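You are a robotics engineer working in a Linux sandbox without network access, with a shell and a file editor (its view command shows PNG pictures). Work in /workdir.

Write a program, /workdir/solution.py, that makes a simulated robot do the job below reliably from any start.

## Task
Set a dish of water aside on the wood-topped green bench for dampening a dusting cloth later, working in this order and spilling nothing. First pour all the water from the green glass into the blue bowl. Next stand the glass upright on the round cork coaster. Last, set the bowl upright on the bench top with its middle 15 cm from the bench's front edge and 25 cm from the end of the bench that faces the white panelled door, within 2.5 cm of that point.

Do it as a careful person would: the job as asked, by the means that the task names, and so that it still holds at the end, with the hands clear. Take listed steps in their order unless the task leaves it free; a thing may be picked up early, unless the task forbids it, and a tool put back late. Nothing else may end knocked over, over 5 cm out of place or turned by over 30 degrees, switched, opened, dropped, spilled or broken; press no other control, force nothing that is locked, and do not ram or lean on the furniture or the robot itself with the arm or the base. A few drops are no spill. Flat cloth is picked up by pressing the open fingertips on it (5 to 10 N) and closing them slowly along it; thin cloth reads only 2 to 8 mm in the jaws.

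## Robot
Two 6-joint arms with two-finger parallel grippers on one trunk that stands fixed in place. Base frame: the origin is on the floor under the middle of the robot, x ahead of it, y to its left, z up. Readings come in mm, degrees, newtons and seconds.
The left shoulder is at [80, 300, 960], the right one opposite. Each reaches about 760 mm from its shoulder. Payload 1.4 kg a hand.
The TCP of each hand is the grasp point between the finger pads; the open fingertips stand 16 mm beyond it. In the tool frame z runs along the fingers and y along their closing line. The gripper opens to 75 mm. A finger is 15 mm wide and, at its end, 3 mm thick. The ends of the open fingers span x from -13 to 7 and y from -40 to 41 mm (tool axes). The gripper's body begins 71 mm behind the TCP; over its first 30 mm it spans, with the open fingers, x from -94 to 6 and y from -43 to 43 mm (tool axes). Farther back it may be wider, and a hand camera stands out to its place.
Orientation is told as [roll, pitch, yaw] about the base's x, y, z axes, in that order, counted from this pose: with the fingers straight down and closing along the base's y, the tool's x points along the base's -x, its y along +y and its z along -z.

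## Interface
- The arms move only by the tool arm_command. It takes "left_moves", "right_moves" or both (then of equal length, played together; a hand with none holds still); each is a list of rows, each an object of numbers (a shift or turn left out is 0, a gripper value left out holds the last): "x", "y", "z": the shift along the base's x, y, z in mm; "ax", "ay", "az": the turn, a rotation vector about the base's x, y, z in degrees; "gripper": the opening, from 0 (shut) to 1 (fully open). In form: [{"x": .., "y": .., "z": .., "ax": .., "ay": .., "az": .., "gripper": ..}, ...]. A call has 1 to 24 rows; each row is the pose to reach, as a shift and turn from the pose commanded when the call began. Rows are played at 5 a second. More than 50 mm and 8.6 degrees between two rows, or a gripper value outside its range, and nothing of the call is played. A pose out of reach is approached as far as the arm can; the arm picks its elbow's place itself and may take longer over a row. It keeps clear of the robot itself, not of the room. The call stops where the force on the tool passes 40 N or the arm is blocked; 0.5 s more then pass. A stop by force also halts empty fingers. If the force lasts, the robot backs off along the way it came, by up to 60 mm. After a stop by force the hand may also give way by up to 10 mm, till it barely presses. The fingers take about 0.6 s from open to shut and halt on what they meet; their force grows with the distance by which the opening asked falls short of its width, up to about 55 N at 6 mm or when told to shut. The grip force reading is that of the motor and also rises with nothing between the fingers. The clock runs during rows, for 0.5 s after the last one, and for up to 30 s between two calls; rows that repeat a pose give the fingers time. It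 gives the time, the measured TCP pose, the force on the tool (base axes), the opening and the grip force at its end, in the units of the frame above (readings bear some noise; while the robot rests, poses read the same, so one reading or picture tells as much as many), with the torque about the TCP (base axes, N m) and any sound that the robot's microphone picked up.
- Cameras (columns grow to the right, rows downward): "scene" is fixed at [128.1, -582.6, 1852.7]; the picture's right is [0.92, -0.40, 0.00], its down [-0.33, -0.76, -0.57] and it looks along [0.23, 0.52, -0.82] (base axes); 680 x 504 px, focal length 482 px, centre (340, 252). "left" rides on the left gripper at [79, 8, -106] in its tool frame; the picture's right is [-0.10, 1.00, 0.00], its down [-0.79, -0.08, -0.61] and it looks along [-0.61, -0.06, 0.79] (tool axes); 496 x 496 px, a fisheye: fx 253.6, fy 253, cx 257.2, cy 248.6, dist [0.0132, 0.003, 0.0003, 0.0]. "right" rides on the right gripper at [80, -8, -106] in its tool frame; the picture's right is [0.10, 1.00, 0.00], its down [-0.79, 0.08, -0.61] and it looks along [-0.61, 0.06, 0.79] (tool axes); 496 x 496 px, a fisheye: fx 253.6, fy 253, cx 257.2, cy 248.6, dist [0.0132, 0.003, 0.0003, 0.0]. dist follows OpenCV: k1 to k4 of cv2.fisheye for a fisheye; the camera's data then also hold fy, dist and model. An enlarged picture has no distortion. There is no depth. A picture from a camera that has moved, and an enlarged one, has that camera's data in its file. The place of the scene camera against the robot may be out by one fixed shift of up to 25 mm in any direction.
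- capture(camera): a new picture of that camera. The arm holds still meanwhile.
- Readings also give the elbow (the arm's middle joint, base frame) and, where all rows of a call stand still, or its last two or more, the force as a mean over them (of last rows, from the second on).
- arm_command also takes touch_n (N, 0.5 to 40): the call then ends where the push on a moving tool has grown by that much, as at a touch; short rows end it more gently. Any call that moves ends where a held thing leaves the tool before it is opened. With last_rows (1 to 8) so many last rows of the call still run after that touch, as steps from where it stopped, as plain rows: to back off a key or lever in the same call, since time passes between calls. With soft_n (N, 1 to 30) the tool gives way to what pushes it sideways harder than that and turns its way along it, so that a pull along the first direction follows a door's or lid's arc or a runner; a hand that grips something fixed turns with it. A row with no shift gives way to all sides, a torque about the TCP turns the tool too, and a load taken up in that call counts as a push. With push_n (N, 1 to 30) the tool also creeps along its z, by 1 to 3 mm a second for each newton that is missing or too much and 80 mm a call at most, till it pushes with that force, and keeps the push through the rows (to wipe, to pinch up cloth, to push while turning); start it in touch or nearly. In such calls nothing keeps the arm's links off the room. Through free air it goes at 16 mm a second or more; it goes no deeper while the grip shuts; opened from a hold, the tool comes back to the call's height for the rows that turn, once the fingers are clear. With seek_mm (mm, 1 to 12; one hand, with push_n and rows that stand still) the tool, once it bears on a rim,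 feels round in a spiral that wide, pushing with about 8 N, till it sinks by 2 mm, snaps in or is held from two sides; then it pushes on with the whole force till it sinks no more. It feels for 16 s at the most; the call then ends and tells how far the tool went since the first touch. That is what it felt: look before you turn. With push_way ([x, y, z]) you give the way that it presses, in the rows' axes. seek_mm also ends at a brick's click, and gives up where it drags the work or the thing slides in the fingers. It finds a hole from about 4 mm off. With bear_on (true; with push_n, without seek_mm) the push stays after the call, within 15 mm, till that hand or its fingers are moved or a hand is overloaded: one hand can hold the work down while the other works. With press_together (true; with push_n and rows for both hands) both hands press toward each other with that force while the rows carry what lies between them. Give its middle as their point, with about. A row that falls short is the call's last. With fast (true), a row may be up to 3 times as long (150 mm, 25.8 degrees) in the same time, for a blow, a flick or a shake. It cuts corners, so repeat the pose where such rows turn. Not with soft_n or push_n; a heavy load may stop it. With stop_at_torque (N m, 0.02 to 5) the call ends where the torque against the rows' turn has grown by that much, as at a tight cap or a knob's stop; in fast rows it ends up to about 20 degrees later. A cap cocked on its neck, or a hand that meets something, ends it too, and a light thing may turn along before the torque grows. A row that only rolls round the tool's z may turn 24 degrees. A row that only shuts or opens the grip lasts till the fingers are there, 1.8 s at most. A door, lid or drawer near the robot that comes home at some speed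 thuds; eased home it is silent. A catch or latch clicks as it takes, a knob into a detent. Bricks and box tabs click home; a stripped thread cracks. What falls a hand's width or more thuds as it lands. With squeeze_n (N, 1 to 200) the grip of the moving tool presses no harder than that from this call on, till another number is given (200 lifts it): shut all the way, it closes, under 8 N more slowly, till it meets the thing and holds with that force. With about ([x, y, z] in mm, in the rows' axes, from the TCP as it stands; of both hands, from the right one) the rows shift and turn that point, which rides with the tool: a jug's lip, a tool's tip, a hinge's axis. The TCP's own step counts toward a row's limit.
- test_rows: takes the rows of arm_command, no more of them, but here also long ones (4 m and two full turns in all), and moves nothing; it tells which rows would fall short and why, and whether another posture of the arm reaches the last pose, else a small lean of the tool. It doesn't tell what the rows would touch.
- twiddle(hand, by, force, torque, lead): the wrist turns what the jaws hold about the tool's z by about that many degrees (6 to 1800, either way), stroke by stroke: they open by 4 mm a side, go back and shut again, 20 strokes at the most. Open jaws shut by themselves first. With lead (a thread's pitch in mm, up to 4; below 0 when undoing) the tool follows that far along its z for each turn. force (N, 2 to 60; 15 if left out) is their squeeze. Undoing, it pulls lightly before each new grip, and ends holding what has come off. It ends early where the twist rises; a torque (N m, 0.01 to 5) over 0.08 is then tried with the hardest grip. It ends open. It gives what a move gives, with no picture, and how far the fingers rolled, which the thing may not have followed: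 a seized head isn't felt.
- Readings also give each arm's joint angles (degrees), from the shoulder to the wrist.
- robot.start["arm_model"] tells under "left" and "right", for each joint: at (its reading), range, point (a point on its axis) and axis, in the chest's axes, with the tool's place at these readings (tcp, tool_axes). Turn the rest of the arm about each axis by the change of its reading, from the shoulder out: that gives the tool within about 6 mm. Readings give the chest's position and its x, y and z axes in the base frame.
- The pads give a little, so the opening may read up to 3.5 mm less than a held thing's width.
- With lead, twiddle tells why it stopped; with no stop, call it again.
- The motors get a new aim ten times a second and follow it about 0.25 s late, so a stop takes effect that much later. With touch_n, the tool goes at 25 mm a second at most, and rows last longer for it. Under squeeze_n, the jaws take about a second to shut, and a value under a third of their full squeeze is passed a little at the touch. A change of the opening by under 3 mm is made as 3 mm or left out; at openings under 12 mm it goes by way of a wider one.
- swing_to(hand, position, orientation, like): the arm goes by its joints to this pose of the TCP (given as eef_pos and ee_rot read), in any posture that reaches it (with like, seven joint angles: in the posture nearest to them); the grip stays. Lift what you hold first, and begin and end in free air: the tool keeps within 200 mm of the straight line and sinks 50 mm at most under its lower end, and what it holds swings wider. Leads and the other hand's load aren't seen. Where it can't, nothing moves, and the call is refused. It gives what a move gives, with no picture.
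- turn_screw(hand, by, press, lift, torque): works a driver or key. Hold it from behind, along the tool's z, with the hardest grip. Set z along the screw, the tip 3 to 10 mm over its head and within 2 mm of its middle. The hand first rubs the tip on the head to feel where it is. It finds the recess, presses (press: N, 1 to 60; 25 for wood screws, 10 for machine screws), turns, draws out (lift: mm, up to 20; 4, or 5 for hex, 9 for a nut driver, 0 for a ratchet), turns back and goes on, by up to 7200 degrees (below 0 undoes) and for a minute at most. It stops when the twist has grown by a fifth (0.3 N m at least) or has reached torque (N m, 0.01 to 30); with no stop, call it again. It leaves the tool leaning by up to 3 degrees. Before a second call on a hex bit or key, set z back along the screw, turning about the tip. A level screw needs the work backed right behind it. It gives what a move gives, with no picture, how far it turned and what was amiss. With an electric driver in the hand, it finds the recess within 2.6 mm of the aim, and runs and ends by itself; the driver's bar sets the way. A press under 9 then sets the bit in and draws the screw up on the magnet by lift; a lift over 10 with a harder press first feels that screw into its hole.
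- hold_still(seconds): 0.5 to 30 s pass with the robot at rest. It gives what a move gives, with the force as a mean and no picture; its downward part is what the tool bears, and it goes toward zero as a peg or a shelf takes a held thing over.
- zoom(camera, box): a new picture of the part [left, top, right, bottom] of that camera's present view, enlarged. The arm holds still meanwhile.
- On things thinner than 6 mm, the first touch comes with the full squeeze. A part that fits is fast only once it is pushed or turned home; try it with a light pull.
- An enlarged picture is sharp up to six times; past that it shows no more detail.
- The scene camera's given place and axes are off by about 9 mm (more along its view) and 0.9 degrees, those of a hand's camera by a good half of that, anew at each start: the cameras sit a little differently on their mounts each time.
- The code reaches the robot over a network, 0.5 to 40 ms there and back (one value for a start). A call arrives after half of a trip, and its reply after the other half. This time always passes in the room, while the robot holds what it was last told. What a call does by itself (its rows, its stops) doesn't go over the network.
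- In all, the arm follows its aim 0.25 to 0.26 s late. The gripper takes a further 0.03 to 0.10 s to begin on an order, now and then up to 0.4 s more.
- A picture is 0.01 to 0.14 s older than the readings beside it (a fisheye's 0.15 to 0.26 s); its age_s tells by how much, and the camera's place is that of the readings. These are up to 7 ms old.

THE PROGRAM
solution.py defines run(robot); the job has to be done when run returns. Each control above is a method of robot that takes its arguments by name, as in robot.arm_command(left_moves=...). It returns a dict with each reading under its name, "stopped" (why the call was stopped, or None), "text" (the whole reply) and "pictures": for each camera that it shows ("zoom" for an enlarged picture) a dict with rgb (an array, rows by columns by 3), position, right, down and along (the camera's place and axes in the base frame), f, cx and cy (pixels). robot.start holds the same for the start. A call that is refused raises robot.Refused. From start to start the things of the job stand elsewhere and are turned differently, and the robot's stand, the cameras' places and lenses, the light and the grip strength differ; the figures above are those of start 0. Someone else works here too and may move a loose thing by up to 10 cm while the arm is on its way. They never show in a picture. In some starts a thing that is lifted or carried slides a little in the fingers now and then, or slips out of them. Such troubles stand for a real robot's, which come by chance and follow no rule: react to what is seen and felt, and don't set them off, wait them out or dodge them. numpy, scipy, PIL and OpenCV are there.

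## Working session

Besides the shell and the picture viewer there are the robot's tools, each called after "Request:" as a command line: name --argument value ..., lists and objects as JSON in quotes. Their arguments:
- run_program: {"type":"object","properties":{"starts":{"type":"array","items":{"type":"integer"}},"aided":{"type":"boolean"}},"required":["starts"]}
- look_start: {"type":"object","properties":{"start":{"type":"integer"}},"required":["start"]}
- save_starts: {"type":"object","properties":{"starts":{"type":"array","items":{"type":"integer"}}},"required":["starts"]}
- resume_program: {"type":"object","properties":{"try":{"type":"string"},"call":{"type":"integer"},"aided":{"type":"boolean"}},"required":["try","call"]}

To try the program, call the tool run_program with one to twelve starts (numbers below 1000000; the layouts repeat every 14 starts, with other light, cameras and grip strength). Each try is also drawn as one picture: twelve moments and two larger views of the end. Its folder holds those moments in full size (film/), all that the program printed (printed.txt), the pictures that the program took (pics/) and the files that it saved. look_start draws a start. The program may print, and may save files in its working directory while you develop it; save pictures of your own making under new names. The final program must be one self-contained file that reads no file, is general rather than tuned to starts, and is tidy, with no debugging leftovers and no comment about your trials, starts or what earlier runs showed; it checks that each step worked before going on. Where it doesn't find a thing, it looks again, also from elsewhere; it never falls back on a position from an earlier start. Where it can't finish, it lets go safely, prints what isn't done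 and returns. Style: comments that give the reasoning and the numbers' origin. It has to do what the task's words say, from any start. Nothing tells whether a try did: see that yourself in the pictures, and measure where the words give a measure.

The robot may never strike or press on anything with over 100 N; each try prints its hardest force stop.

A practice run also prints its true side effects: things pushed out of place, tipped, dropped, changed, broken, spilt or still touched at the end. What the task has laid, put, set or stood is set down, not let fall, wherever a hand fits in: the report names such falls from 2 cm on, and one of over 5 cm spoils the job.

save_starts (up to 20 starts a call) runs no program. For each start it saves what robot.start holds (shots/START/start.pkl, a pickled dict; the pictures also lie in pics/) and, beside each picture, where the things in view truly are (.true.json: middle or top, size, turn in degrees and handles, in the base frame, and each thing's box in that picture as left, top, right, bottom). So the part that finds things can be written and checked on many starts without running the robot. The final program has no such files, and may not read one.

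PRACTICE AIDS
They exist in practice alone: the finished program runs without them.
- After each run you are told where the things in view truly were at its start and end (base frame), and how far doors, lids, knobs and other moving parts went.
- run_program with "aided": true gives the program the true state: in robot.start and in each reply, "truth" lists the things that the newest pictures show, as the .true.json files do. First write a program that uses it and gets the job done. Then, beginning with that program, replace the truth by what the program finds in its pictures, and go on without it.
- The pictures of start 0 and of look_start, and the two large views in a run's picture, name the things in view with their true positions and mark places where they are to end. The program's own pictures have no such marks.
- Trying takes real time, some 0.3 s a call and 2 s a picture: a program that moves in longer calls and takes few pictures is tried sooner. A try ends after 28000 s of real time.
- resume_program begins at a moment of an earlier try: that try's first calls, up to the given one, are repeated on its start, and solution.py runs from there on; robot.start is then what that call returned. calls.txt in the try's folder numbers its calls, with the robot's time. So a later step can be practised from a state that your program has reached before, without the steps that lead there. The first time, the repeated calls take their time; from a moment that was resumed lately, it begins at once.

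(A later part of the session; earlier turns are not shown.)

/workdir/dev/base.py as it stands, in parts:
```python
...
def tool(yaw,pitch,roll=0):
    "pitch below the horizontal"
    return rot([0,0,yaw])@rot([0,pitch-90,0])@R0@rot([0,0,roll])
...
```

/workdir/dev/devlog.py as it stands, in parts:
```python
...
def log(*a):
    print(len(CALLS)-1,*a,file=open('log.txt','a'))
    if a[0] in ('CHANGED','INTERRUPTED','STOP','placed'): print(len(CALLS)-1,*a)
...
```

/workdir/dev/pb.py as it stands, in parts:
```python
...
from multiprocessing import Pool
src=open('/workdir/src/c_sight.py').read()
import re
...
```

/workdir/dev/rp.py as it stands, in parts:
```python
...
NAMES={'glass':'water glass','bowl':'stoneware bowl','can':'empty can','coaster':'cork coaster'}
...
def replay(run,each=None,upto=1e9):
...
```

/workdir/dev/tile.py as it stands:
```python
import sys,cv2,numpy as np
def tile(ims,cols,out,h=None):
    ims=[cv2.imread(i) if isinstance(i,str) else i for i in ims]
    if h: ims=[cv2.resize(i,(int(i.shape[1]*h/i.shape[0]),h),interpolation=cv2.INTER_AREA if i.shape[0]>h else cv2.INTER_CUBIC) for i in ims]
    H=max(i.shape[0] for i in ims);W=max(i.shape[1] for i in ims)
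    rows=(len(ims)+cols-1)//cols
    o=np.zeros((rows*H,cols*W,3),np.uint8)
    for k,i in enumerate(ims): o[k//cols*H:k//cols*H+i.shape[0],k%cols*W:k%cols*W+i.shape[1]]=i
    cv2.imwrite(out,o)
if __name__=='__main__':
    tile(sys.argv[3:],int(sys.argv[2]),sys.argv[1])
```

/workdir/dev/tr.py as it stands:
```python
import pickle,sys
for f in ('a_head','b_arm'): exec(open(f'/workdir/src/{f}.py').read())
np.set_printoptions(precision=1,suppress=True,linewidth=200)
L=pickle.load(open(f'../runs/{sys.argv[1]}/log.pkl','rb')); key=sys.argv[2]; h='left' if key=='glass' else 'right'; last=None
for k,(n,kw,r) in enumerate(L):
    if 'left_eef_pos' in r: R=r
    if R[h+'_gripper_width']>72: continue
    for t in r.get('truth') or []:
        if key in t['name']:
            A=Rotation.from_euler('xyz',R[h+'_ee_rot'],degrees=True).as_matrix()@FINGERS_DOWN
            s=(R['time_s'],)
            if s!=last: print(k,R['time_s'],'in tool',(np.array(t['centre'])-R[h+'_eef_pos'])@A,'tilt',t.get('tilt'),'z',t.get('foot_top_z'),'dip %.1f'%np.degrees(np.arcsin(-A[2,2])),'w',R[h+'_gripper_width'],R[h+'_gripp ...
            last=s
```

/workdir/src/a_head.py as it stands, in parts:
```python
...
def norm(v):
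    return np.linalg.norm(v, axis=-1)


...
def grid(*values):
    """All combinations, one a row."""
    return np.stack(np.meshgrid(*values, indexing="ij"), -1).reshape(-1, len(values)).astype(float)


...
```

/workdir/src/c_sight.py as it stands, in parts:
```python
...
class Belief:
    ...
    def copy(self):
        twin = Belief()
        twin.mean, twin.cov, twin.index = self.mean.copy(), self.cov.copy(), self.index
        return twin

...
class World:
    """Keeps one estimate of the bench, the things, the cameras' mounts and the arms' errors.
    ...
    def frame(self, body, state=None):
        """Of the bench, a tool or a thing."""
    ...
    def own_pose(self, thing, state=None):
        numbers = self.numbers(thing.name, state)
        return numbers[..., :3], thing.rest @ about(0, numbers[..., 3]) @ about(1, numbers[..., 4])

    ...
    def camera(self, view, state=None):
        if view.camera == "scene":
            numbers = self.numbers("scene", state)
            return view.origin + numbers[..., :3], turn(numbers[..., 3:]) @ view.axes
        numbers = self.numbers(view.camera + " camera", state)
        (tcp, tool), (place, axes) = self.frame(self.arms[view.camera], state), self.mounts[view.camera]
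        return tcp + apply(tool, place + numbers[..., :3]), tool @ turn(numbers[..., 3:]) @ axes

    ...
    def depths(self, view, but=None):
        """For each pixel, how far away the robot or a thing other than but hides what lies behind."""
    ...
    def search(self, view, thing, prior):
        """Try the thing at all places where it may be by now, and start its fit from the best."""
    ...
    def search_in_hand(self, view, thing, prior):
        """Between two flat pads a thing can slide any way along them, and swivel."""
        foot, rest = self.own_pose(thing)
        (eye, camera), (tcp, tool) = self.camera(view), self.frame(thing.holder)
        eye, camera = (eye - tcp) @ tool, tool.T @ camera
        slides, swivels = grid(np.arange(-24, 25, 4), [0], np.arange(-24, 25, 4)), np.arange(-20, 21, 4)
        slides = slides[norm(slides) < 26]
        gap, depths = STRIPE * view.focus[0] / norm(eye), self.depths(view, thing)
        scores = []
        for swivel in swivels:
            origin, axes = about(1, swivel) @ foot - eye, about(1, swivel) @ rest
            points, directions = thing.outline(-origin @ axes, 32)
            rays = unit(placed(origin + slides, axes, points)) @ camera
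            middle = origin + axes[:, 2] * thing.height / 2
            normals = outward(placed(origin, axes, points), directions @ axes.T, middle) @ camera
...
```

```bash
cd /workdir/dev && cat rp.py v.py; python3 - <<'E'
import pickle,numpy as np
np.set_printoptions(precision=1,suppress=True,linewidth=200)
C=pickle.load(open('/workdir/runs/025_start227/log.pkl','rb'))
for i in range(127,146):
    n,kw,r=C[i]
    if n=='capture': print(i,n); continue
    print(i,n,len(kw.get('left_moves',[])),r['left_eef_pos'],r['left_ee_rot'],r['left_force'],r['left_joint angles'],r['stopped'])
    if 'left_moves' in kw: print('    last',{k:round(v,1) for k,v in kw['left_moves'][-1].items()})
print(C[134][2]['text'])
E
```

```text
"""perception-only replay: rp.py RUN call call ... -> tmp/a.png"""
import pickle,sys,time,os
for f in ('a_head','b_arm','c_sight','d_plan'): exec(open(f'/workdir/src/{f}.py').read())
from tile import tile
np.set_printoptions(precision=1,suppress=True,linewidth=200)
NAMES={'glass':'water glass','bowl':'stoneware bowl','can':'empty can','coaster':'cork coaster'}
class Fake:
    def __init__(s,log): s.start=log[0][2]; s.queue=[]
    def capture(s,camera): return s.queue.pop(0)
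def drawing(world,view,pic,k=2):
    im=cv2.resize(pic['rgb'][...,::-1].copy(),None,fx=k,fy=k)
    d=cv2.resize(world.depths(view,None),None,fx=k,fy=k,interpolation=cv2.INTER_NEAREST)
    im[cv2.Canny((d<5e3).astype(np.uint8)*255,50,100)>0]=(255,0,255)
    for body,rays,normals,off,pts in world.edges.values():
        for u,n,r in zip(view.pixels(rays),view.pixels(rays+normals*np.nan_to_num(off)[:,None]/view.focus[0]) if len(rays) else [],off):
            f=lambda u:tuple(((u+.5)*k-.5).round().astype(int))
            cv2.circle(im,f(u),2,(0,255,0) if abs(r)<1 else (0,0,255),-1); cv2.line(im,f(u),f(n),(0,255,255),1)
    return im
def replay(run,each=None,upto=1e9):
    log=pickle.load(open(f'/workdir/runs/{run}/log.pkl','rb')); robot=Fake(log); link=Link(robot); arms=[Arm(link,'left'),Arm(link,'right')]; world=World(link,arms)
    T={}; study=world.study; state={}
    def spy(view):
        study(view); k=state['k']; state['k']+=1
        for t in log[k][2].get('truth') or []: T[t['name']]=t
        if each: each(k,world,T,view,log[k][2]['pictures'][view.camera])
    world.study=spy; k=1
    while k<min(len(log),upto+1):
        n,kw,r=log[k]
        if n=='capture':
            j=k
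            while j<len(log) and log[j][0]=='capture' and log[j][1]['camera'] not in [log[i][1]['camera'] for i in range(k,j)]: j+=1
            robot.queue=[log[i][2] for i in range(k,j)]; state['k']=k; world.look(*[log[i][1]['camera'] for i in range(k,j)]); k=j; continue
        if 'left_eef_pos' in r:
            link.readings=r
            for a in arms:
                g=[m.get('gripper') for m in kw.get(a.name+'_moves',[])]; t=min((world.glass,world.bowl),key=lambda t:norm(world.foot(t)+70*UP-a.posture().tcp))
                if g and g[0]==0: world.attach(t,a,0.)
                if g and g[0]==1 and t.holder: world.detach(t)
        k+=1
    return world,T
def line(k,w,T,view):
    out=f'{k} {view.camera[:3]}'
    for t in w.things:
        if not t.known: out+=f' {t.name[:3]}?'; continue
        f,ax=w.frame(t); out+=f' {t.name[:3]}{"+" if t.seen else "!" if t.missed else "-"}'
        U=T.get(NAMES[t.name])
        out+=str(f+ax[:,2]*{'glass':65,'bowl':31,'can':61,'coaster':3}[t.name]-U['centre'] if U else f.round()).replace('  ',' ').replace('[ ','[')
        if t.holder:
            g=Grip(t.holder,t,*w.own_pose(t)); out+=' H(h %.1f dip %.1f z %.1f tilt %.1f w %.1f)'%(-g.foot@g.rest[:,2],g.dip,f[2]-900,angle_between(ax[:,2],UP),t.holder.width)
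    return out
if __name__=='__main__':
    ks=[int(a) for a in sys.argv[2:]]; ims=[]
    def each(k,w,T,view,pic):
        if k in ks: ims.append(drawing(w,view,pic))
        if not ks or min(ks)-4<=k: print(line(k,w,T,view))
    replay(sys.argv[1],each,max(ks) if ks else 1e9)
    if ims: tile(ims,2,'/workdir/tmp/a.png',h=800)
"""v.py RUN:call,call RUN:call -> tmp/a.png with fit and colour map; optional name of map by env MAP"""
from rp import *
from multiprocessing import Pool
def one(arg):
    run,ks=arg.split(':'); ks=[int(k) for k in ks.split(',')]; ims=[]
    def each(k,w,T,view,pic):
        if k in ks:
            ims.append(drawing(w,view,pic)); print(run,line(k,w,T,view))
            if os.environ.get('MAP'): ims.append(cv2.cvtColor(cv2.resize((np.nan_to_num(view.maps[os.environ['MAP']])*255).clip(0,255).astype(np.uint8),None,fx=2,fy=2),cv2.COLOR_GRAY2BGR))
    replay(run,each,max(ks)); return ims
if __name__=='__main__':
    tile(sum(Pool(2).map(one,sys.argv[1:]),[]),2,'/workdir/tmp/a.png',h=700)
127 arm_command 3 [722.6, 345.4, 1013.8] [10.8, -71.1, -8.9] [-8.3, -0.1, -3.7] [-4.0, 42.7, 0.0, 66.2, -0.3, 88.6, -4.1] None
    last {'x': -0.6, 'y': -0.3, 'z': 3.9, 'ax': -0.1, 'ay': -0.2, 'az': -0.1}
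128 capture
129 capture
130 arm_command 7 [740.4, 364.6, 1027.1] [10.6, -72.4, -5.1] [-13.4, -1.2, -4.7] [-5.0, 47.6, 0.0, 55.6, 4.1, 90.9, -3.1] None
    last {'x': 17.8, 'y': 21.8, 'z': 1.0, 'ax': -0.6, 'ay': -0.1, 'az': 3.8}
131 arm_command 3 [739.9, 366.8, 1017.0] [9.8, -71.8, -4.1] [-7.5, 0.3, -3.3] [-5.2, 47.9, 0.0, 56.8, 3.2, 91.0, -2.9] None
    last {'x': -0.1, 'y': 1.9, 'z': -8.6, 'ax': -0.2, 'ay': 0.7, 'az': 0.2}
132 capture
133 capture
134 arm_command 8 [775.1, 402.8, 1065.3] [11.5, -78.0, 0.4] [2.9, 0.2, 1.3] [-6.9, 64.9, 0.0, 19.1, 17.8, 95.1, -1.4] None
    last {'x': 29.4, 'y': 35.4, 'z': 6.4, 'ax': -0.6, 'ay': -0.2, 'az': 6.2}
135 capture
136 capture
137 arm_command 9 [785.2, 402.6, 1006.4] [9.2, -75.2, 2.2] [-6.0, -0.8, -3.8] [-6.9, 67.6, 0.0, 24.9, 12.1, 94.6, -1.2] stopped in row 9 (left hand): the force on the tool passed its limit at 40 N (the readings are from after the stop); the commanded pose is now the measured one
    last {'x': 10.5, 'y': 1.6, 'z': -27.6, 'ax': -0.2, 'ay': 0.0, 'az': -0.0}
138 capture
139 capture
140 swing_to 0 [784.6, 403.0, 1005.9] [8.6, -75.0, 2.8] [-25.5, -3.2, -6.2] [-7.0, 67.4, 0.0, 25.3, 12.1, 94.5, -1.1] None
141 arm_command 10 [785.9, 403.0, 1004.0] [8.8, -75.7, 2.5] [-6.8, -0.6, -0.8] [-7.0, 66.7, 0.0, 27.6, 9.8, 94.5, -1.1] None
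    last {'x': -1.9, 'y': -1.8, 'z': -24.7, 'ax': 0.0, 'ay': 2.6, 'az': -0.0}
142 arm_command 3 [785.4, 402.7, 1004.6] [8.8, -75.3, 2.5] [8.9, 1.9, 3.3] [-7.0, 67.3, 0.0, 26.1, 11.2, 94.5, -1.1] None
    last {'x': 0.0, 'y': 0.6, 'z': 5.5, 'ax': 0.2, 'ay': -0.8, 'az': 0.0}
143 arm_command 2 [785.4, 402.4, 1006.7] [9.0, -75.7, 2.3] [-11.1, -1.1, -1.4] [-6.9, 66.5, 0.0, 27.5, 10.1, 94.5, -1.1] None
    last {'gripper': 1.0}
144 arm_command 9 [714.8, 392.7, 1043.5] [9.5, -77.1, 1.8] [10.0, 1.0, 2.6] [-6.8, 39.0, 0.0, 70.6, -6.8, 94.7, -1.1] None
    last {'x': -74.2, 'y': -13.0, 'z': 28.9, 'ax': -0.0, 'ay': -0.0, 'az': -0.1}
145 arm_command 3 [710.7, 389.6, 1029.6] [8.1, -75.0, 3.1] [2.8, 1.9, 2.0] [-6.6, 39.0, 0.0, 72.0, -6.1, 94.8, -0.9] None
    last {'x': -2.5, 'y': -2.0, 'z': -7.8, 'ax': -0.2, 'ay': 1.0, 'az': -0.1}
time_s: 198.3
left_eef_pos: [775.1, 402.8, 1065.3]
left_ee_rot: [11.5, -78.0, 0.4]
left_force: [2.9, 0.2, 1.3]
left_torque: [0.0, 0.15, -0.03]
left_gripper_width: 63.7
left_gripper_force: 52.6
left_joint angles: [-6.9, 64.9, 0.0, 19.1, 17.8, 95.1, -1.4]
left_elbow: [316.9, 330.9, 1072.2]
right_eef_pos: [316.0, -211.2, 1135.9]
right_ee_rot: [5.0, -60.5, 29.5]
right_force: [0.4, -0.8, -0.3]
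right_torque: [0.01, 0.01, -0.01]
right_gripper_width: 75.0
right_gripper_force: 0.0
right_joint angles: [5.8, -34.2, 0.0, 110.2, 46.8, 64.7, -12.6]
right_elbow: [-68.0, -312.8, 1177.9]
left joints allow a turn about the tool's z of: [110.0, -120.0]
chest position: [-0.1, 0.1, 960.0]
chest axes: [[1.0, 0.0, 0.0001], [0.0, 1.0, 0.0], [-0.0001, 0.0, 1.0]]
```

```bash
cd /workdir/dev && OMP_NUM_THREADS=1 python3 v.py 025_start227:51,55,133,136 | cut -c1-200; python3 - <<'E'
import pickle,numpy as np
C=pickle.load(open('/workdir/runs/025_start227/log.pkl','rb'))
for i in (53,134,135,136,137):
    r=C[i][2]; print(i,[t for t in r.get('truth') or [] if 'glass' in t['name']], r.get('left_gripper_width'))
E
grep -n "INTERRUPTED\|STOP\|TEXT" ../runs/023_start1/log.txt; python3 tr.py 023_start1 glass | head -30
```

```text
025_start227 51 lef gla+[-9.6 -7.7 0.6] H(h 95.5 dip 8.0 z 23.7 tilt 1.7 w 64.6) bow-[-9.1 -3.9 -0. ] can-[-8.2 -5.9 -0. ] coa-[-7.9 -3.2 -0. ]
025_start227 55 lef gla+[-14.3 -11.7 28.3] H(h 94.0 dip 9.6 z 29.3 tilt 2.1 w 66.2) bow+[-9.2 -3.8 -0. ] can+[-8.3 -5.7 -0. ] coa+[-8.1 -3.2 0. ]
025_start227 133 lef gla+[-9.9 -4.6 1.4] H(h 79.5 dip 21.3 z 21.4 tilt 0.6 w 63.7) bow+[-10.9 -3.8  0. ] can+[-9.1 -6.2 0. ] coa+[-9.7 -4.9 -0.2]
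025_start227 136 lef gla+[7.8 -2.6 63.2] H(h 79.4 dip 20.9 z 69.5 tilt 5.1 w 63.7) bow+[-10.9 -3.8 -0. ] can+[-9.1 -6.2 -0. ] coa+[-9.7 -4.8 -0.2]
53 [{'name': 'water glass', 'centre': [483.0, 390.0, 966.0], 'size': [68.0, 66.0, 130.0], 'yaw': -73.0, 'tilt': 2, 'foot_top_z': [899.0, 1033.0]}] 66.2
134 [{'name': 'water glass', 'centre': [765.0, 399.0, 971.0], 'size': [68.0, 66.0, 130.0], 'yaw': -72.0, 'tilt': 1, 'foot_top_z': [906.0, 1037.0]}] 63.7
135 [{'name': 'water glass', 'centre': [765.0, 399.0, 971.0], 'size': [68.0, 66.0, 130.0], 'yaw': -72.0, 'tilt': 1, 'foot_top_z': [906.0, 1037.0]}] None
136 [{'name': 'water glass', 'centre': [765.0, 399.0, 971.0], 'size': [68.0, 66.0, 130.0], 'yaw': -72.0, 'tilt': 1, 'foot_top_z': [906.0, 1037.0]}] None
137 [{'name': 'water glass', 'centre': [776.0, 399.0, 971.0], 'size': [68.0, 66.0, 130.0], 'yaw': -70.0, 'tilt': 0, 'foot_top_z': [906.0, 1036.0]}] 63.0
27:38 STOP stopped in row 11 (left hand): the held thing left the tool; the commanded pose is now the measured one
28:38 INTERRUPTED stopped in row 11 (left hand): the held thing left the tool; the commanded pose is now the measured one
41:59 STOP stopped in row 12 (left hand): the held thing left the tool; the commanded pose is now the measured one
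42:59 INTERRUPTED stopped in row 12 (left hand): the held thing left the tool; the commanded pose is now the measured one
33 56.2 in tool [75.6  7.1 10.5] tilt 0 z [900.0, 1030.0] dip -2.2 w 66.2 54.7
34 59.2 in tool [78.1  6.  10.5] tilt 1 z [911.0, 1042.0] dip -1.7 w 66.2 55.4
35 60.8 in tool [78.   8.3  9.8] tilt 0 z [918.0, 1049.0] dip -2.3 w 66.2 54.6
38 65.6 in tool [127.1   3.5   0.7] tilt 0 z [900.0, 1030.0] dip -8.5 w 0.0 42.2
39 66.3 in tool [127.2   3.9   0.5] tilt 0 z [900.0, 1030.0] dip -8.5 w 0.0 42.1
40 67.5 in tool [127.2   3.9   0.5] tilt 0 z [900.0, 1030.0] dip -8.5 w 0.0 42.2
58 91.7 in tool [76.1  7.5 12. ] tilt 0 z [900.0, 1030.0] dip -2.2 w 66.6 55.0
59 94.4 in tool [135.7   5.8  -0.8] tilt 0 z [900.0, 1030.0] dip -7.9 w 0.0 41.5
60 95.2 in tool [135.8   6.   -1. ] tilt 0 z [900.0, 1030.0] dip -8.0 w 0.0 42.0
61 96.3 in tool [135.8   5.9  -0.9] tilt 0 z [900.0, 1030.0] dip -8.0 w 0.0 42.2
81 121.9 in tool [72.3  9.3 12.9] tilt 0 z [900.0, 1030.0] dip -1.6 w 66.3 54.6
82 124.8 in tool [73.4  8.7 13.1] tilt 0 z [918.0, 1049.0] dip -1.4 w 66.3 55.1
85 129.1 in tool [73.9  5.2 12.3] tilt 1 z [920.0, 1052.0] dip -2.8 w 66.3 54.8
88 133.7 in tool [67.9  8.9  8.8] tilt 2 z [922.0, 1054.0] dip -1.5 w 66.3 54.9
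91 138.6 in tool [67.  -4.8 12. ] tilt 30 z [929.0, 1084.0] dip 19.2 w 66.3 54.9
94 143.8 in tool [ 55.8 -12.2  18.4] tilt 71 z [978.0, 1101.0] dip 36.5 w 66.3 54.9
95 148.0 in tool [41.6 -6.3 24.2] tilt 110 z [1003.0, 1126.0] dip 35.9 w 66.2 54.5
96 151.5 in tool [41.2 -6.9 24.7] tilt 109 z [1003.0, 1124.0] dip 36.0 w 66.0 53.5
99 156.1 in tool [ 60.9 -12.5  19.3] tilt 52 z [941.0, 1088.0] dip 32.4 w 66.0 54.2
100 159.1 in tool [67.6  6.8  9.8] tilt 6 z [922.0, 1061.0] dip 0.1 w 64.9 46.9
103 164.1 in tool [70.3  5.4 13.9] tilt 3 z [923.0, 1058.0] dip 1.2 w 64.9 46.9
106 169.1 in tool [68.   1.  17.1] tilt 3 z [922.0, 1057.0] dip 2.0 w 64.9 46.4
109 172.2 in tool [67.9 -1.3 17.4] tilt 1 z [924.0, 1056.0] dip 3.6 w 64.9 47.4
110 173.8 in tool [68.4 -1.8 16.5] tilt 2 z [927.0, 1060.0] dip 3.1 w 64.9 47.3
111 175.9 in tool [68.  -0.1 17. ] tilt 2 z [913.0, 1045.0] dip 3.1 w 64.9 47.2
112 178.5 in tool [67.  -0.4 16.5] tilt 2 z [905.0, 1038.0] dip 2.2 w 64.7 47.1
113 179.6 in tool [67.5 -0.1 16.5] tilt 2 z [905.0, 1038.0] dip 2.2 w 64.7 47.3
```

View /workdir/tmp/a.png

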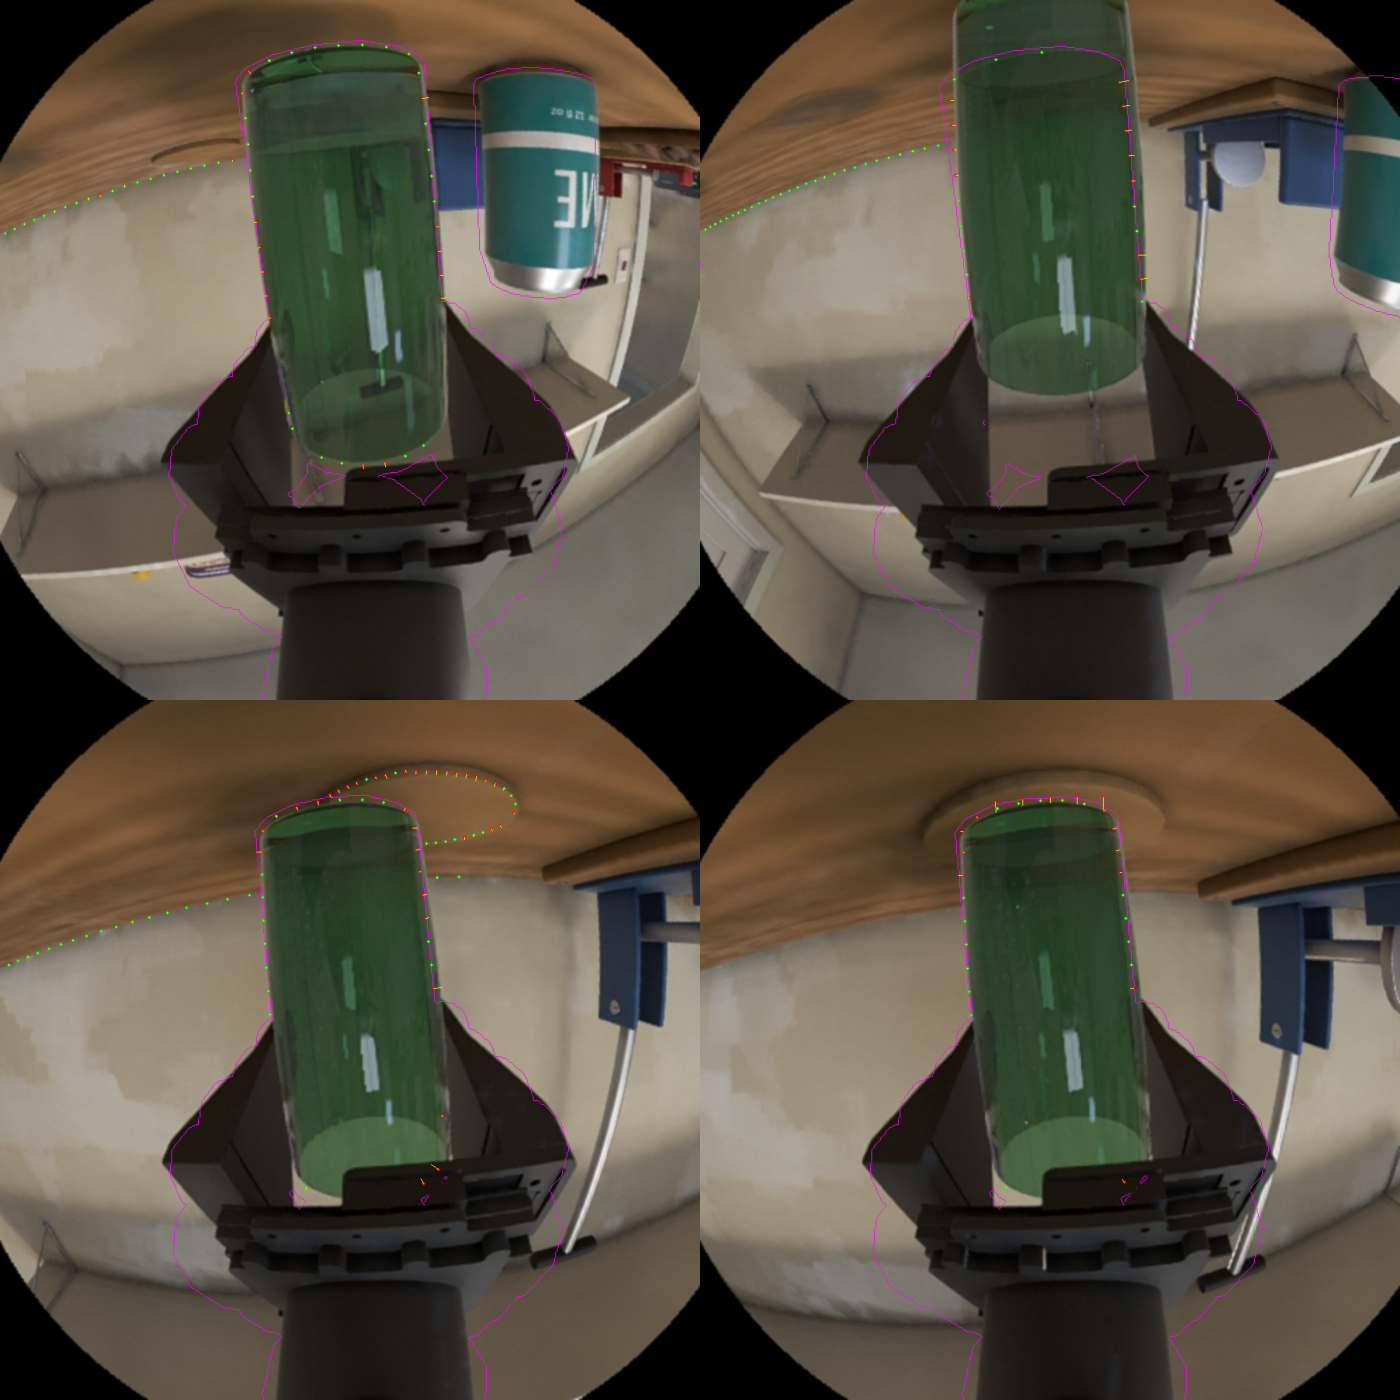

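```bash
cd /workdir/dev && python3 - <<'E'
import pickle,numpy as np
np.set_printoptions(precision=1,suppress=True,linewidth=200)
C=pickle.load(open('/workdir/runs/025_start227/log.pkl','rb'))
for i in range(130,141):
    n,kw,r=C[i]
    print(i,n,[k for k in r if k not in('truth','text') and 'right' not in k and 'chest' not in k][:12])
    for c,p in r.get('pictures',{}).items(): print('    ',c,np.array(p['position']),p.get('age_s'),[k for k in p])
    if n=='capture': print('    ',r['text'][:300])
for m in C[134][1]['left_moves']: print({k:round(v,1) for k,v in m.items()})
for m in C[137][1]['left_moves']: print({k:round(v,1) for k,v in m.items()})
print(C[137][2]['text'][:700])
E
sed -n 130,142p ../runs/025_start227/calls.txt | cut -c1-200; ls ../runs/025_start227/film | head -20
```

```text
130 arm_command ['stopped', 'time_s', 'left_eef_pos', 'left_ee_rot', 'left_force', 'left_torque', 'left_gripper_width', 'left_gripper_force', 'left_joint angles', 'left_elbow', "left joints allow a turn about the tool's z of", 'pictures']
131 arm_command ['stopped', 'time_s', 'left_eef_pos', 'left_ee_rot', 'left_force', 'left_torque', 'left_gripper_width', 'left_gripper_force', 'left_joint angles', 'left_elbow', "left joints allow a turn about the tool's z of", 'pictures']
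132 capture ['stopped', 'taken', 'pictures']
     scene [ 184.6  700.6 1839.5] 0.016 ['position', 'right', 'down', 'along', 'f', 'cx', 'cy', 'age_s', 'rgb']
     taken
133 capture ['stopped', 'taken', 'pictures']
     left [614.5 365.9 973.5] 0.253 ['position', 'right', 'down', 'along', 'f', 'cx', 'cy', 'fy', 'dist', 'model', 'age_s', 'rgb']
     taken
134 arm_command ['stopped', 'time_s', 'left_eef_pos', 'left_ee_rot', 'left_force', 'left_torque', 'left_gripper_width', 'left_gripper_force', 'left_joint angles', 'left_elbow', "left joints allow a turn about the tool's z of", 'pictures']
135 capture ['stopped', 'taken', 'pictures']
     scene [ 184.6  700.6 1839.5] 0.027 ['position', 'right', 'down', 'along', 'f', 'cx', 'cy', 'age_s', 'rgb']
     taken
136 capture ['stopped', 'taken', 'pictures']
     left [ 655.9  388.6 1006.6] 0.249 ['position', 'right', 'down', 'along', 'f', 'cx', 'cy', 'fy', 'dist', 'model', 'age_s', 'rgb']
     taken
137 arm_command ['stopped', 'time_s', 'left_eef_pos', 'left_ee_rot', 'left_force', 'left_torque', 'left_gripper_width', 'left_gripper_force', 'left_joint angles', 'left_elbow', "left joints allow a turn about the tool's z of", 'stops so far']
138 capture ['stopped', 'taken', 'pictures']
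     scene [ 184.6  700.6 1839.5] 0.045 ['position', 'right', 'down', 'along', 'f', 'cx', 'cy', 'age_s', 'rgb']
     taken
139 capture ['stopped', 'taken', 'pictures']
     left [663.5 389.3 956.2] 0.261 ['position', 'right', 'down', 'along', 'f', 'cx', 'cy', 'fy', 'dist', 'model', 'age_s', 'rgb']
     taken
140 swing_to ['stopped', 'time_s', 'left_eef_pos', 'left_ee_rot', 'left_force', 'left_torque', 'left_gripper_width', 'left_gripper_force', 'left_joint angles', 'left_elbow', 'stops so far', 'pictures']
{'x': 2.7, 'y': 6.1, 'z': -0.4, 'ax': -0.3, 'ay': 0.1, 'az': 1.2}
{'x': 7.7, 'y': 12.0, 'z': 0.4, 'ax': -0.4, 'ay': 0.2, 'az': 2.1}
{'x': 14.9, 'y': 20.8, 'z': 2.0, 'ax': -0.5, 'ay': 0.1, 'az': 3.7}
{'x': 22.1, 'y': 29.6, 'z': 3.6, 'ax': -0.7, 'ay': 0.1, 'az': 5.2}
{'x': 27.0, 'y': 35.2, 'z': 4.7, 'ax': -0.7, 'ay': 0.0, 'az': 6.2}
{'x': 28.8, 'y': 38.5, 'z': 4.9, 'ax': -0.8, 'ay': 0.0, 'az': 6.8}
{'x': 28.8, 'y': 38.5, 'z': 4.9, 'ax': -0.8, 'ay': 0.0, 'az': 6.8}
{'x': 29.4, 'y': 35.4, 'z': 6.4, 'ax': -0.6, 'ay': -0.2, 'az': 6.2}
{'x': 3.7, 'y': 0.4, 'z': 38.9, 'ax': 0.7, 'ay': -5.9, 'az': -0.0}
{'x': 5.1, 'y': 0.9, 'z': 31.0, 'ax': 0.5, 'ay': -5.3, 'az': -0.1}
{'x': 6.9, 'y': 1.7, 'z': 19.1, 'ax': 0.2, 'ay': -4.3, 'az': -0.1}
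{'x': 8.3, 'y': 2.6, 'z': 7.1, 'ax': -0.0, 'ay': -3.3, 'az': -0.1}
{'x': 9.4, 'y': 2.8, 'z': -12.3, 'ax': -0.3, 'ay': -1.4, 'az': -0.1}
{'x': 9.8, 'y': 2.9, 'z': -26.6, 'ax': -0.5, 'ay': 0.0, 'az': -0.1}
{'x': 9.8, 'y': 3.0, 'z': -33.7, 'ax': -0.7, 'ay': 0.7, 'az': -0.1}
{'x': 9.8, 'y': 3.0, 'z': -33.7, 'ax': -0.7, 'ay': 0.7, 'az': -0.1}
{'x': 10.5, 'y': 1.6, 'z': -27.6, 'ax': -0.2, 'ay': 0.0, 'az': -0.0}
time_s: 203.2
left_eef_pos: [785.2, 402.6, 1006.4]
left_ee_rot: [9.2, -75.2, 2.2]
left_force: [-6.0, -0.8, -3.8]
left_torque: [0.0, 0.15, 0.02]
left_gripper_width: 63.0
left_gripper_force: 50.0
left_joint angles: [-6.9, 67.6, 0.0, 24.9, 12.1, 94.6, -1.2]
left_elbow: [322.0, 331.9, 1061.0]
right_eef_pos: [316.0, -211.2, 1135.9]
right_ee_rot: [5.0, -60.5, 29.5]
right_force: [0.6, -0.1, 0.1]
right_torque: [0.04, -0.01, -0.01]
right_gripper_width: 75.0
right_gripper_force: 0.1
right_joint angles: [5.8, -34.2, 0.0, 110.2, 46.8, 64.7, -12.6]
right_elbow: [-68.0, -312.8, 1177.9]
left joints allow a turn about the tool's z of: [110.0, -120.0]
chest position: [0.0, 0.1, 960.0]
chest axes: [[1.0, 0.0,
130 193.1 s arm_command
131 194.2 s arm_command
132 194.2 s capture
133 194.6 s capture
134 198.3 s arm_command
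135 198.3 s capture
136 198.9 s capture
137 203.2 s arm_command
138 203.3 s capture
139 203.6 s capture
140 205.8 s swing_to
141 208.3 s arm_command
142 209.4 s arm_command
00_0s.png
01_24s.png
02_52s.png
03_77s.png
04_100s.png
05_131s.png
06_167s.png
07_203s.png
08_222s.png
09_240s.png
10_254s.png
11_275s.png
```

```bash
cd /workdir/dev && cat > wstat.py <<'E'
import pickle,sys,glob,re,numpy as np
np.set_printoptions(precision=2,suppress=True,linewidth=200)
W={'g':[],'b':[]}; D={'g':[],'b':[]}
for f in sorted(glob.glob('../runs/02[0345]_*/log.txt')):
    last=None
    for l in open(f):
        m=re.search(r' go (\w+) miss (\S+) -> (\S+) w (\S+) width (\S+)',l)
        if ' shut ' in l: last=float(l.split()[-1])
        if m and float(m[4])>0:
            w=float(m[5]); k='g' if w>30 else 'b'; W[k].append((float(m[4]),f.split('/')[2],l.split()[0]))
            D[k].append((round(w-last,1),f.split('/')[2],l.split()[0])); last=w
for k in W:
    s=sorted(W[k]); print(k,len(s),np.percentile([x[0] for x in s],[1,5,50,95,99])); print('  low',[x for x in s if x[1]!='025_start227'][:8]); print('  high',s[-4:])
    s=sorted(D[k]); print('  dw',[x for x in s if abs(x[0])>0.35])
E
python3 wstat.py
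```

```text
g 350 [0.26 2.01 2.6  3.3  3.6 ]
  low [(0.1, '025_start109', '52'), (1.26, '025_start109', '47'), (1.71, '023_start207', '81'), (1.71, '023_start207', '82'), (1.78, '023_start202', '67'), (1.78, '023_start202', '68'), (1.85, '025_start212', '70'), (1.85, '025_start212', '71')]
  high [(3.6, '024_start217', '111'), (3.6, '024_start217', '114'), (3.6, '024_start217', '117'), (3.6, '024_start217', '120')]
  dw [(-1.4, '023_start1', '103'), (-1.2, '024_start212', '86'), (-1.2, '024_start223', '64'), (-1.1, '023_start201', '53'), (-0.9, '025_start212', '54'), (-0.9, '025_start226', '54'), (-0.8, '020_start9', '53'), (-0.8, '023_start11', '60'), (-0.8, '023_start205', '53'), (-0.7, '024_start109', '45'), (-0.7, '024_start216', '83'), (-0.7, '025_start109', '98'), (-0.6, '020_start1', '160'), (-0.6, '020_start10', '79'), (-0.6, '020_start7', '47'), (-0.6, '024_start210', '101'), (-0.6, '025_start109', '101'), (-0.5, '024_start109', '75'), (-0.5, '024_start212', '101'), (-0.4, '023_start201', '59'), (-0.4, '024_start210', '110'), (-0.4, '024_start216', '77'), (-0.4, '025_start226', '60'), (1.6, '025_start227', '53')]
b 211 [2.6  3.12 3.7  3.99 4.07]
  low [(1.16, '024_start212', '150'), (2.58, '024_start214', '46'), (2.58, '024_start214', '47'), (2.79, '020_start10', '156'), (3.0, '024_start210', '43'), (3.0, '024_start210', '46'), (3.0, '024_start210', '47'), (3.0, '024_start214', '39')]
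  high [(4.07, '023_start10', '116'), (4.07, '023_start10', '119'), (4.07, '023_start10', '122'), (4.07, '023_start10', '125')]
  dw [(-4.6, '024_start212', '140'), (-2.8, '023_start201', '112'), (-2.6, '023_start10', '113'), (-1.4, '020_start13', '110'), (-1.3, '020_start10', '185'), (-1.2, '020_start12', '115'), (-0.9, '024_start212', '179'), (-0.4, '020_start10', '156'), (-0.4, '020_start6', '106'), (-0.4, '023_start10', '116'), (-0.4, '024_start210', '144')]
```

```bash
cd /workdir/dev && awk '$1>=38 && $1<=66' ../runs/025_start109/log.txt | cut -c1-200; python3 tr.py 025_start109 glass | head -14; echo; awk '$1>=130 && $1<=156' ../runs/024_start212/log.txt | cut -c1-200; python3 tr.py 024_start212 bowl | head -12
```

```text
38 go left miss 0.8 -> 0.8 w 0.00 width 75.0
39 go left miss 2.0 -> 2.0 w 0.00 width 75.0
40 look ('left',)  gla+[-6.8 2.5 -0. ] bow-[-4.2 2.6 0. ] can-[-7.3 2.1 -0. ] coa-[-7.5 2.6 -0.3]
41 shut 65.9
42 lift miss 2.6 -> 2.6 w 3.30 65.9
44 look ('left', 'scene')  gla+[-7.1 2.7 1.3] H(h 104.4 dip 3.4 z 19.3 tilt 1.9) bow-[-4.2 2.5 0. ] can+[-7.3 2.1 -0. ] coa+[-7.4 2.5 -0.3]
44 pour -110.0 -50.0 20.0 1
47 go left miss 9.0 -> 8.0 w 1.26 width 65.8
49 look ('scene', 'left')  gla+[-6.7 4.3 26.3] H(h 106.0 dip 0.6 z 27.4 tilt 1.4) bow+[-4.2 2.6 -0. ] can+[-7.3 2. -0. ] coa+[-7.5 2.5 -0.3]
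52 go left miss 8.8 -> 7.1 w 0.10 width 65.8
54 look ('scene', 'left')  gla+[1.6 -5.6 6.7] H(h 127.4 dip 8.5 z 7.1 tilt 6.7) bow+[-4.2 2.7 -0. ] can+[-7.2 2. -0. ] coa+[-7.5 2.4 -0.3]
54 INTERRUPTED the glass has slid too far in the fingers
57 down [ 0.3 -1.   2.8] 65.8
60 go left miss 5.9 -> 5.9 w 0.00 width 75.0
63 recovered  gla+[-3.8 3.8 0. ] bow+[-2.7 3.8 -0. ] can+[-6.1 3.1 -0. ] coa+[-6.2 3.6 -0.3]
63 take left glass dip 5 spin -10 [-0. -0. -1.] 2
64 go left miss 3.8 -> 3.8 w 0.00 width 75.0
66 look ('scene', 'left')  gla+[-3.8 3.8 -0. ] bow+[-2.6 3.8 -0. ] can+[-6. 3. 0.] coa+[-6.1 3.6 -0.3]
41 63.8 in tool [47.2  4.3  4.2] tilt 0 z [900.0, 1030.0] dip 3.3 w 65.9 51.7
42 66.4 in tool [49.3  4.9  4.1] tilt 0 z [917.0, 1048.0] dip 3.3 w 65.9 51.7
45 71.2 in tool [77.3  1.5  2.5] tilt 1 z [900.0, 1031.0] dip -0.4 w 65.8 52.1
46 72.4 in tool [76.   2.4  2.3] tilt 1 z [900.0, 1032.0] dip 0.1 w 65.8 52.1
47 73.5 in tool [75.6  2.9  2.2] tilt 1 z [900.0, 1032.0] dip 0.2 w 65.8 52.2
50 77.7 in tool [76.5  3.6  1. ] tilt 1 z [900.0, 1031.0] dip 0.5 w 65.8 52.3
51 78.8 in tool [76.9  3.7  1.8] tilt 1 z [900.0, 1031.0] dip 0.4 w 65.8 51.8
52 80.0 in tool [76.5  4.8  1.3] tilt 1 z [900.0, 1031.0] dip 0.3 w 65.8 51.8
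57 87.2 in tool [75.6  3.3  1.2] tilt 2 z [899.0, 1032.0] dip -2.2 w 65.8 52.3
58 88.4 in tool [75.4  1.9  1.3] tilt 2 z [899.0, 1032.0] dip -2.2 w 65.8 52.2
78 113.2 in tool [47.3  2.9  4.6] tilt 0 z [900.0, 1030.0] dip 3.9 w 66.4 52.0
79 115.8 in tool [49.3  2.   4.4] tilt 0 z [919.0, 1050.0] dip 3.9 w 66.4 51.7
82 121.8 in tool [48.5  2.1  1.1] tilt 2 z [927.0, 1061.0] dip 1.2 w 66.4 51.6
83 122.9 in tool [48.5  2.9  0.7] tilt 2 z [924.0, 1057.0] dip 1.6 w 66.4 52.0

131 go right miss 2.4 -> 0.6 w 0.00 width 74.9
132 look ('right',)  gla-[-7.1 -1.1 -0.5] bow+[-6.2 -0.7 -0. ] can-[-6.8 -1.6 -0. ] coa-[-7.4 -1.5 -0. ]
133 shut 8.4
134 lift miss 3.2 -> 3.2 w 3.70 8.4
136 look ('right', 'scene')  gla+[-7.1 -1.1 -0.5] bow+[-4.9 -1.1 -2.1] H(h 48.5 dip 36.9 z 17.9 tilt 0.9) can+[-6.8 -1.6 -0. ] coa+[-7.5 -1.5 -0. ]
136 stand bowl spin 40.0 [-0. -0. -1.] [0. 0. 0.] 1
137 go right miss 2.1 -> 2.1 w 3.70 width 8.2
139 look ('scene', 'right')  gla+[-7.1 -1.1 -0.5] bow+[-3.9 -1.6 -2.2] H(h 48.7 dip 37.1 z 18.8 tilt 0.4) can+[-6.8 -1.6 -0. ] coa+[-7.5 -1.5 -0. ]
140 go right miss 7.4 -> 7.4 w 3.70 width 3.6
142 look ('scene', 'right')  gla+[-7.1 -1.2 -0.5] bow+[-15.  -6.8  9.5] H(h 50.1 dip 36.8 z 26.5 tilt 1.2) can+[-6.8 -1.6 0. ] coa+[-7.5 -1.5 -0. ]
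143 go right miss 1.9 -> 1.9 w 3.70 width 3.6
145 look ('scene', 'right')  gla+[-7.1 -1.2 -0.5] bow+[-12.4 -0.6  7.4] H(h 53.2 dip 40.9 z 16.5 tilt 3.9) can+[-6.8 -1.6 0. ] coa+[-7.5 -1.5 -0. ]
146 go right miss 1.2 -> 1.2 w 3.70 width 3.4
150 go right miss 8.1 -> 6.8 w 1.16 width 3.4
151 down [ 9.1  4.3 10.1] 3.4
154 go right miss 1.0 -> 1.0 w 0.00 width 74.9
156 go right miss 1.3 -> 1.3 w 0.00 width 74.9
133 186.9 in tool [ 37.7 -57.4  21. ] tilt 3 z [897.0, 969.0] dip 33.4 w 8.4 55.9
134 189.4 in tool [ 37.6 -55.2  21.7] tilt 2 z [916.0, 986.0] dip 33.8 w 8.4 56.0
137 192.9 in tool [ 36.8 -54.9  22.3] tilt 2 z [917.0, 987.0] dip 33.4 w 8.2 55.9
140 196.6 in tool [ 41.4 -54.3  40. ] tilt 2 z [914.0, 982.0] dip 32.5 w 3.6 55.7
143 200.4 in tool [ 41.5 -54.4  40. ] tilt 2 z [906.0, 974.0] dip 34.0 w 3.6 56.3
146 203.3 in tool [ 43.7 -52.5  42.9] tilt 6 z [905.0, 981.0] dip 37.5 w 3.4 56.0
147 205.1 in tool [ 43.  -53.   43.1] tilt 4 z [898.0, 970.0] dip 36.5 w 3.4 55.9
148 206.2 in tool [ 43.2 -53.1  42.2] tilt 4 z [897.0, 970.0] dip 36.2 w 3.4 56.0
149 207.3 in tool [ 42.6 -53.7  42.8] tilt 4 z [897.0, 970.0] dip 36.2 w 3.4 56.1
150 208.5 in tool [ 41.6 -53.6  42.8] tilt 4 z [897.0, 970.0] dip 36.2 w 3.4 56.3
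151 211.0 in tool [ 41.7 -54.3  41.8] tilt 4 z [896.0, 970.0] dip 34.6 w 3.4 55.4
152 212.2 in tool [ 43.3 -54.   42.1] tilt 4 z [897.0, 970.0] dip 34.5 w 3.4 56.2
```

```bash
cd /workdir && python3 - <<'E'
import re
p='src/c_sight.py'; s=open(p).read()
s=s.replace("grid(np.arange(-24, 25, 4), [0], np.arange(-24, 25, 4)), np.arange(-20, 21, 4)","grid(np.arange(-36, 37, 4), [0], np.arange(-36, 37, 4)), np.arange(-20, 21, 4)")
s=s.replace("slides = slides[norm(slides) < 26]","slides = slides[norm(slides) < 38]")
open(p,'w').write(s)
E
cd dev && cat > hs.py <<'E'
"""collect in-hand views for offline tuning of the search: hs.py RUN... -> tmp/hs/RUN.pkl"""
from rp import *
from multiprocessing import Pool
import copy
def one(run):
    out=[]; orig=World.search_in_hand; state={}
    def spy(w,view,thing,prior):
        foot,rest=w.own_pose(thing); (eye,camera),(tcp,tool)=w.camera(view),w.frame(thing.holder)
        state['r']=dict(thing=thing.name,foot=foot.copy(),rest=rest.copy(),eye=(eye-tcp)@tool,camera=tool.T@camera,depths=w.depths(view,thing).astype(np.float16),wood=view.wood,cam=view.camera,tool=tool,tcp=tcp)
        orig(w,view,thing,prior)
    World.search_in_hand=spy
    def each(k,w,T,view,pic):
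        r=state.pop('r',None)
        if r:
            H={'glass':65,'bowl':31,'can':61,'coaster':3}
            err=lambda t:(lambda f,ax:f+ax[:,2]*H[t.name]-T[NAMES[t.name]]['centre'])(*w.frame(t))
            base=np.median([err(o) for o in w.things if not o.holder and NAMES[o.name] in T],0)
            centre=(np.array(T[NAMES[r['thing']]]['centre'])+base-r['tcp'])@r['tool']
            r.update(run=run,k=k,pic=pic,slid=centre-r['foot']-H[r['thing']]*r['rest'][:,2],tried=w.tried); out.append(r)
    replay(run,each); World.search_in_hand=orig
    pickle.dump(out,open(f'/workdir/tmp/hs/{run}.pkl','wb')); return run,len(out)
if __name__=='__main__':
    os.makedirs('/workdir/tmp/hs',exist_ok=True)
    for o in Pool(2).imap(one,sys.argv[1:]): print(o,flush=True)
E
OMP_NUM_THREADS=1 timeout 570 python3 hs.py 025_start227 025_start109 025_start212 025_start13 025_start224 025_start226 025_start228 024_start212 024_start214 023_start10 023_start1 020_start13 024_start216 023_start201 023_start205 020_start12
```

```text
('025_start227', 22)
('025_start109', 16)
('025_start212', 15)
('025_start13', 15)
('025_start224', 14)
('025_start226', 14)
('025_start228', 17)
('024_start212', 20)
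('024_start214', 31)
('023_start10', 15)
('023_start1', 14)
('020_start13', 17)
```

```bash
cd /workdir/dev && cat > hs2.py <<'E'
from rp import *
import glob
R=[r for f in sorted(glob.glob('/workdir/tmp/hs/*.pkl')) for r in pickle.load(open(f,'rb'))]
for r in R:
    sl,sw,m,u=r['tried']
    if norm(r['slid'])>7 or m-u>0.06: print(r['run'],r['k'],r['thing'],'slid',r['slid'],'found',sl,sw,'%.2f %.2f gain %.2f'%(m,u,m-u))
print(len(R))
E
python3 hs2.py
```

```text
020_start13 112 bowl slid [ 7.7 -3.1  4.7] found [4. 0. 4.] 0 0.71 0.37 gain 0.35
023_start1 98 glass slid [ 0.5 -2.4  4. ] found [-4.  0.  4.] 0 0.69 0.59 gain 0.09
023_start10 41 glass slid [ 1.5 -1.  -0.7] found [0. 0. 0.] 4 0.83 0.75 gain 0.08
023_start10 111 bowl slid [ 0.7  4.8 -1.8] found [-4.  0.  8.] 4 0.70 0.64 gain 0.06
023_start10 115 bowl slid [-1.9  1.5  1. ] found [-4.  0. 12.] 4 0.66 0.56 gain 0.10
024_start212 33 glass slid [-2.1 -2.2  1.6] found [-4.  0.  4.] 4 0.80 0.63 gain 0.17
024_start212 88 glass slid [-2.9 -0.4 -3.2] found [-4.  0. -4.] 0 0.78 0.62 gain 0.16
024_start212 97 glass slid [-2.7 -1.1 -6. ] found [ 4.  0. -8.] -8 0.74 0.53 gain 0.21
024_start212 99 glass slid [-3.9  0.   0.5] found [-4.  0.  0.] 4 0.77 0.65 gain 0.12
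024_start212 142 bowl slid [ 2.7  1.  13.4] found [ 4.  0. 12.] 0 0.72 0.41 gain 0.31
024_start212 177 bowl slid [13.9 -0.   6.6] found [ 8.  0. 16.] 4 0.66 0.19 gain 0.47
024_start212 181 bowl slid [ 1.5 -0.3 -4.1] found [ 0.  0. -4.] -4 0.77 0.63 gain 0.14
024_start212 183 bowl slid [ 1.  -0.4 -3.4] found [ 0.  0. -4.] -4 0.73 0.67 gain 0.07
024_start214 41 bowl slid [-1.5 -2.  -2.9] found [-4.  0.  4.] 0 0.73 0.66 gain 0.07
024_start214 92 glass slid [ 1.2 -1.6  0.1] found [-4.  0.  4.] 4 0.78 0.68 gain 0.11
024_start214 166 glass slid [ 0.2 -3.   1.2] found [-4.  0.  4.] 4 0.81 0.68 gain 0.13
024_start214 203 glass slid [-12.8   1.1  -1.5] found [0. 0. 0.] -4 0.75 0.66 gain 0.09
025_start109 49 glass slid [28.  -1.9  1.4] found [24.  0.  8.] 4 0.68 0.48 gain 0.20
025_start109 93 glass slid [-1.2 -1.3 -2.1] found [-4.  0.  0.] 4 0.68 0.57 gain 0.12
025_start212 33 glass slid [-0.9 -0.8  0.9] found [-4.  0.  0.] 4 0.72 0.64 gain 0.08
025_start212 53 glass slid [-2.9 -0.1  0.4] found [-4.  0.  0.] 0 0.79 0.65 gain 0.14
025_start212 56 glass slid [-2.8  0.3  0.4] found [-4.  0.  0.] 4 0.77 0.64 gain 0.13
025_start212 59 glass slid [-1.2  1.5  0.2] found [-4.  0.  0.] 4 0.78 0.67 gain 0.11
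025_start212 62 glass slid [-1.6  0.6 -0.3] found [-4.  0.  0.] 4 0.78 0.68 gain 0.10
025_start212 113 bowl slid [-0.3 -1.  -1.2] found [ 0.  0. -4.] -4 0.81 0.74 gain 0.07
025_start226 33 glass slid [ 0.4 -0.1 -0.3] found [-4.  0.  4.] 4 0.70 0.59 gain 0.11
025_start226 53 glass slid [ 0.3 -0.8  1.4] found [0. 0. 0.] -4 0.80 0.71 gain 0.08
025_start227 55 glass slid [25.4  7.8 10.4] found [24.  0. 12.] 0 0.60 0.40 gain 0.21
025_start227 81 glass slid [-2.  -2.1  4.9] found [ 8.  0. 16.] -8 0.67 0.51 gain 0.16
025_start227 136 glass slid [65.9  1.7  1.5] found [ 0.  0. 12.] 8 0.73 0.68 gain 0.04
025_start227 139 glass slid [  6.3   1.9 -11.2] found [0. 0. 4.] 8 0.71 0.69 gain 0.01
025_start227 169 bowl slid [ 0.8 -1.6 -1.7] found [-4.  0.  8.] 4 0.69 0.62 gain 0.07
025_start228 134 bowl slid [-3.6 -3.2  1.9] found [-4.  0.  8.] 4 0.65 0.57 gain 0.08
210
```

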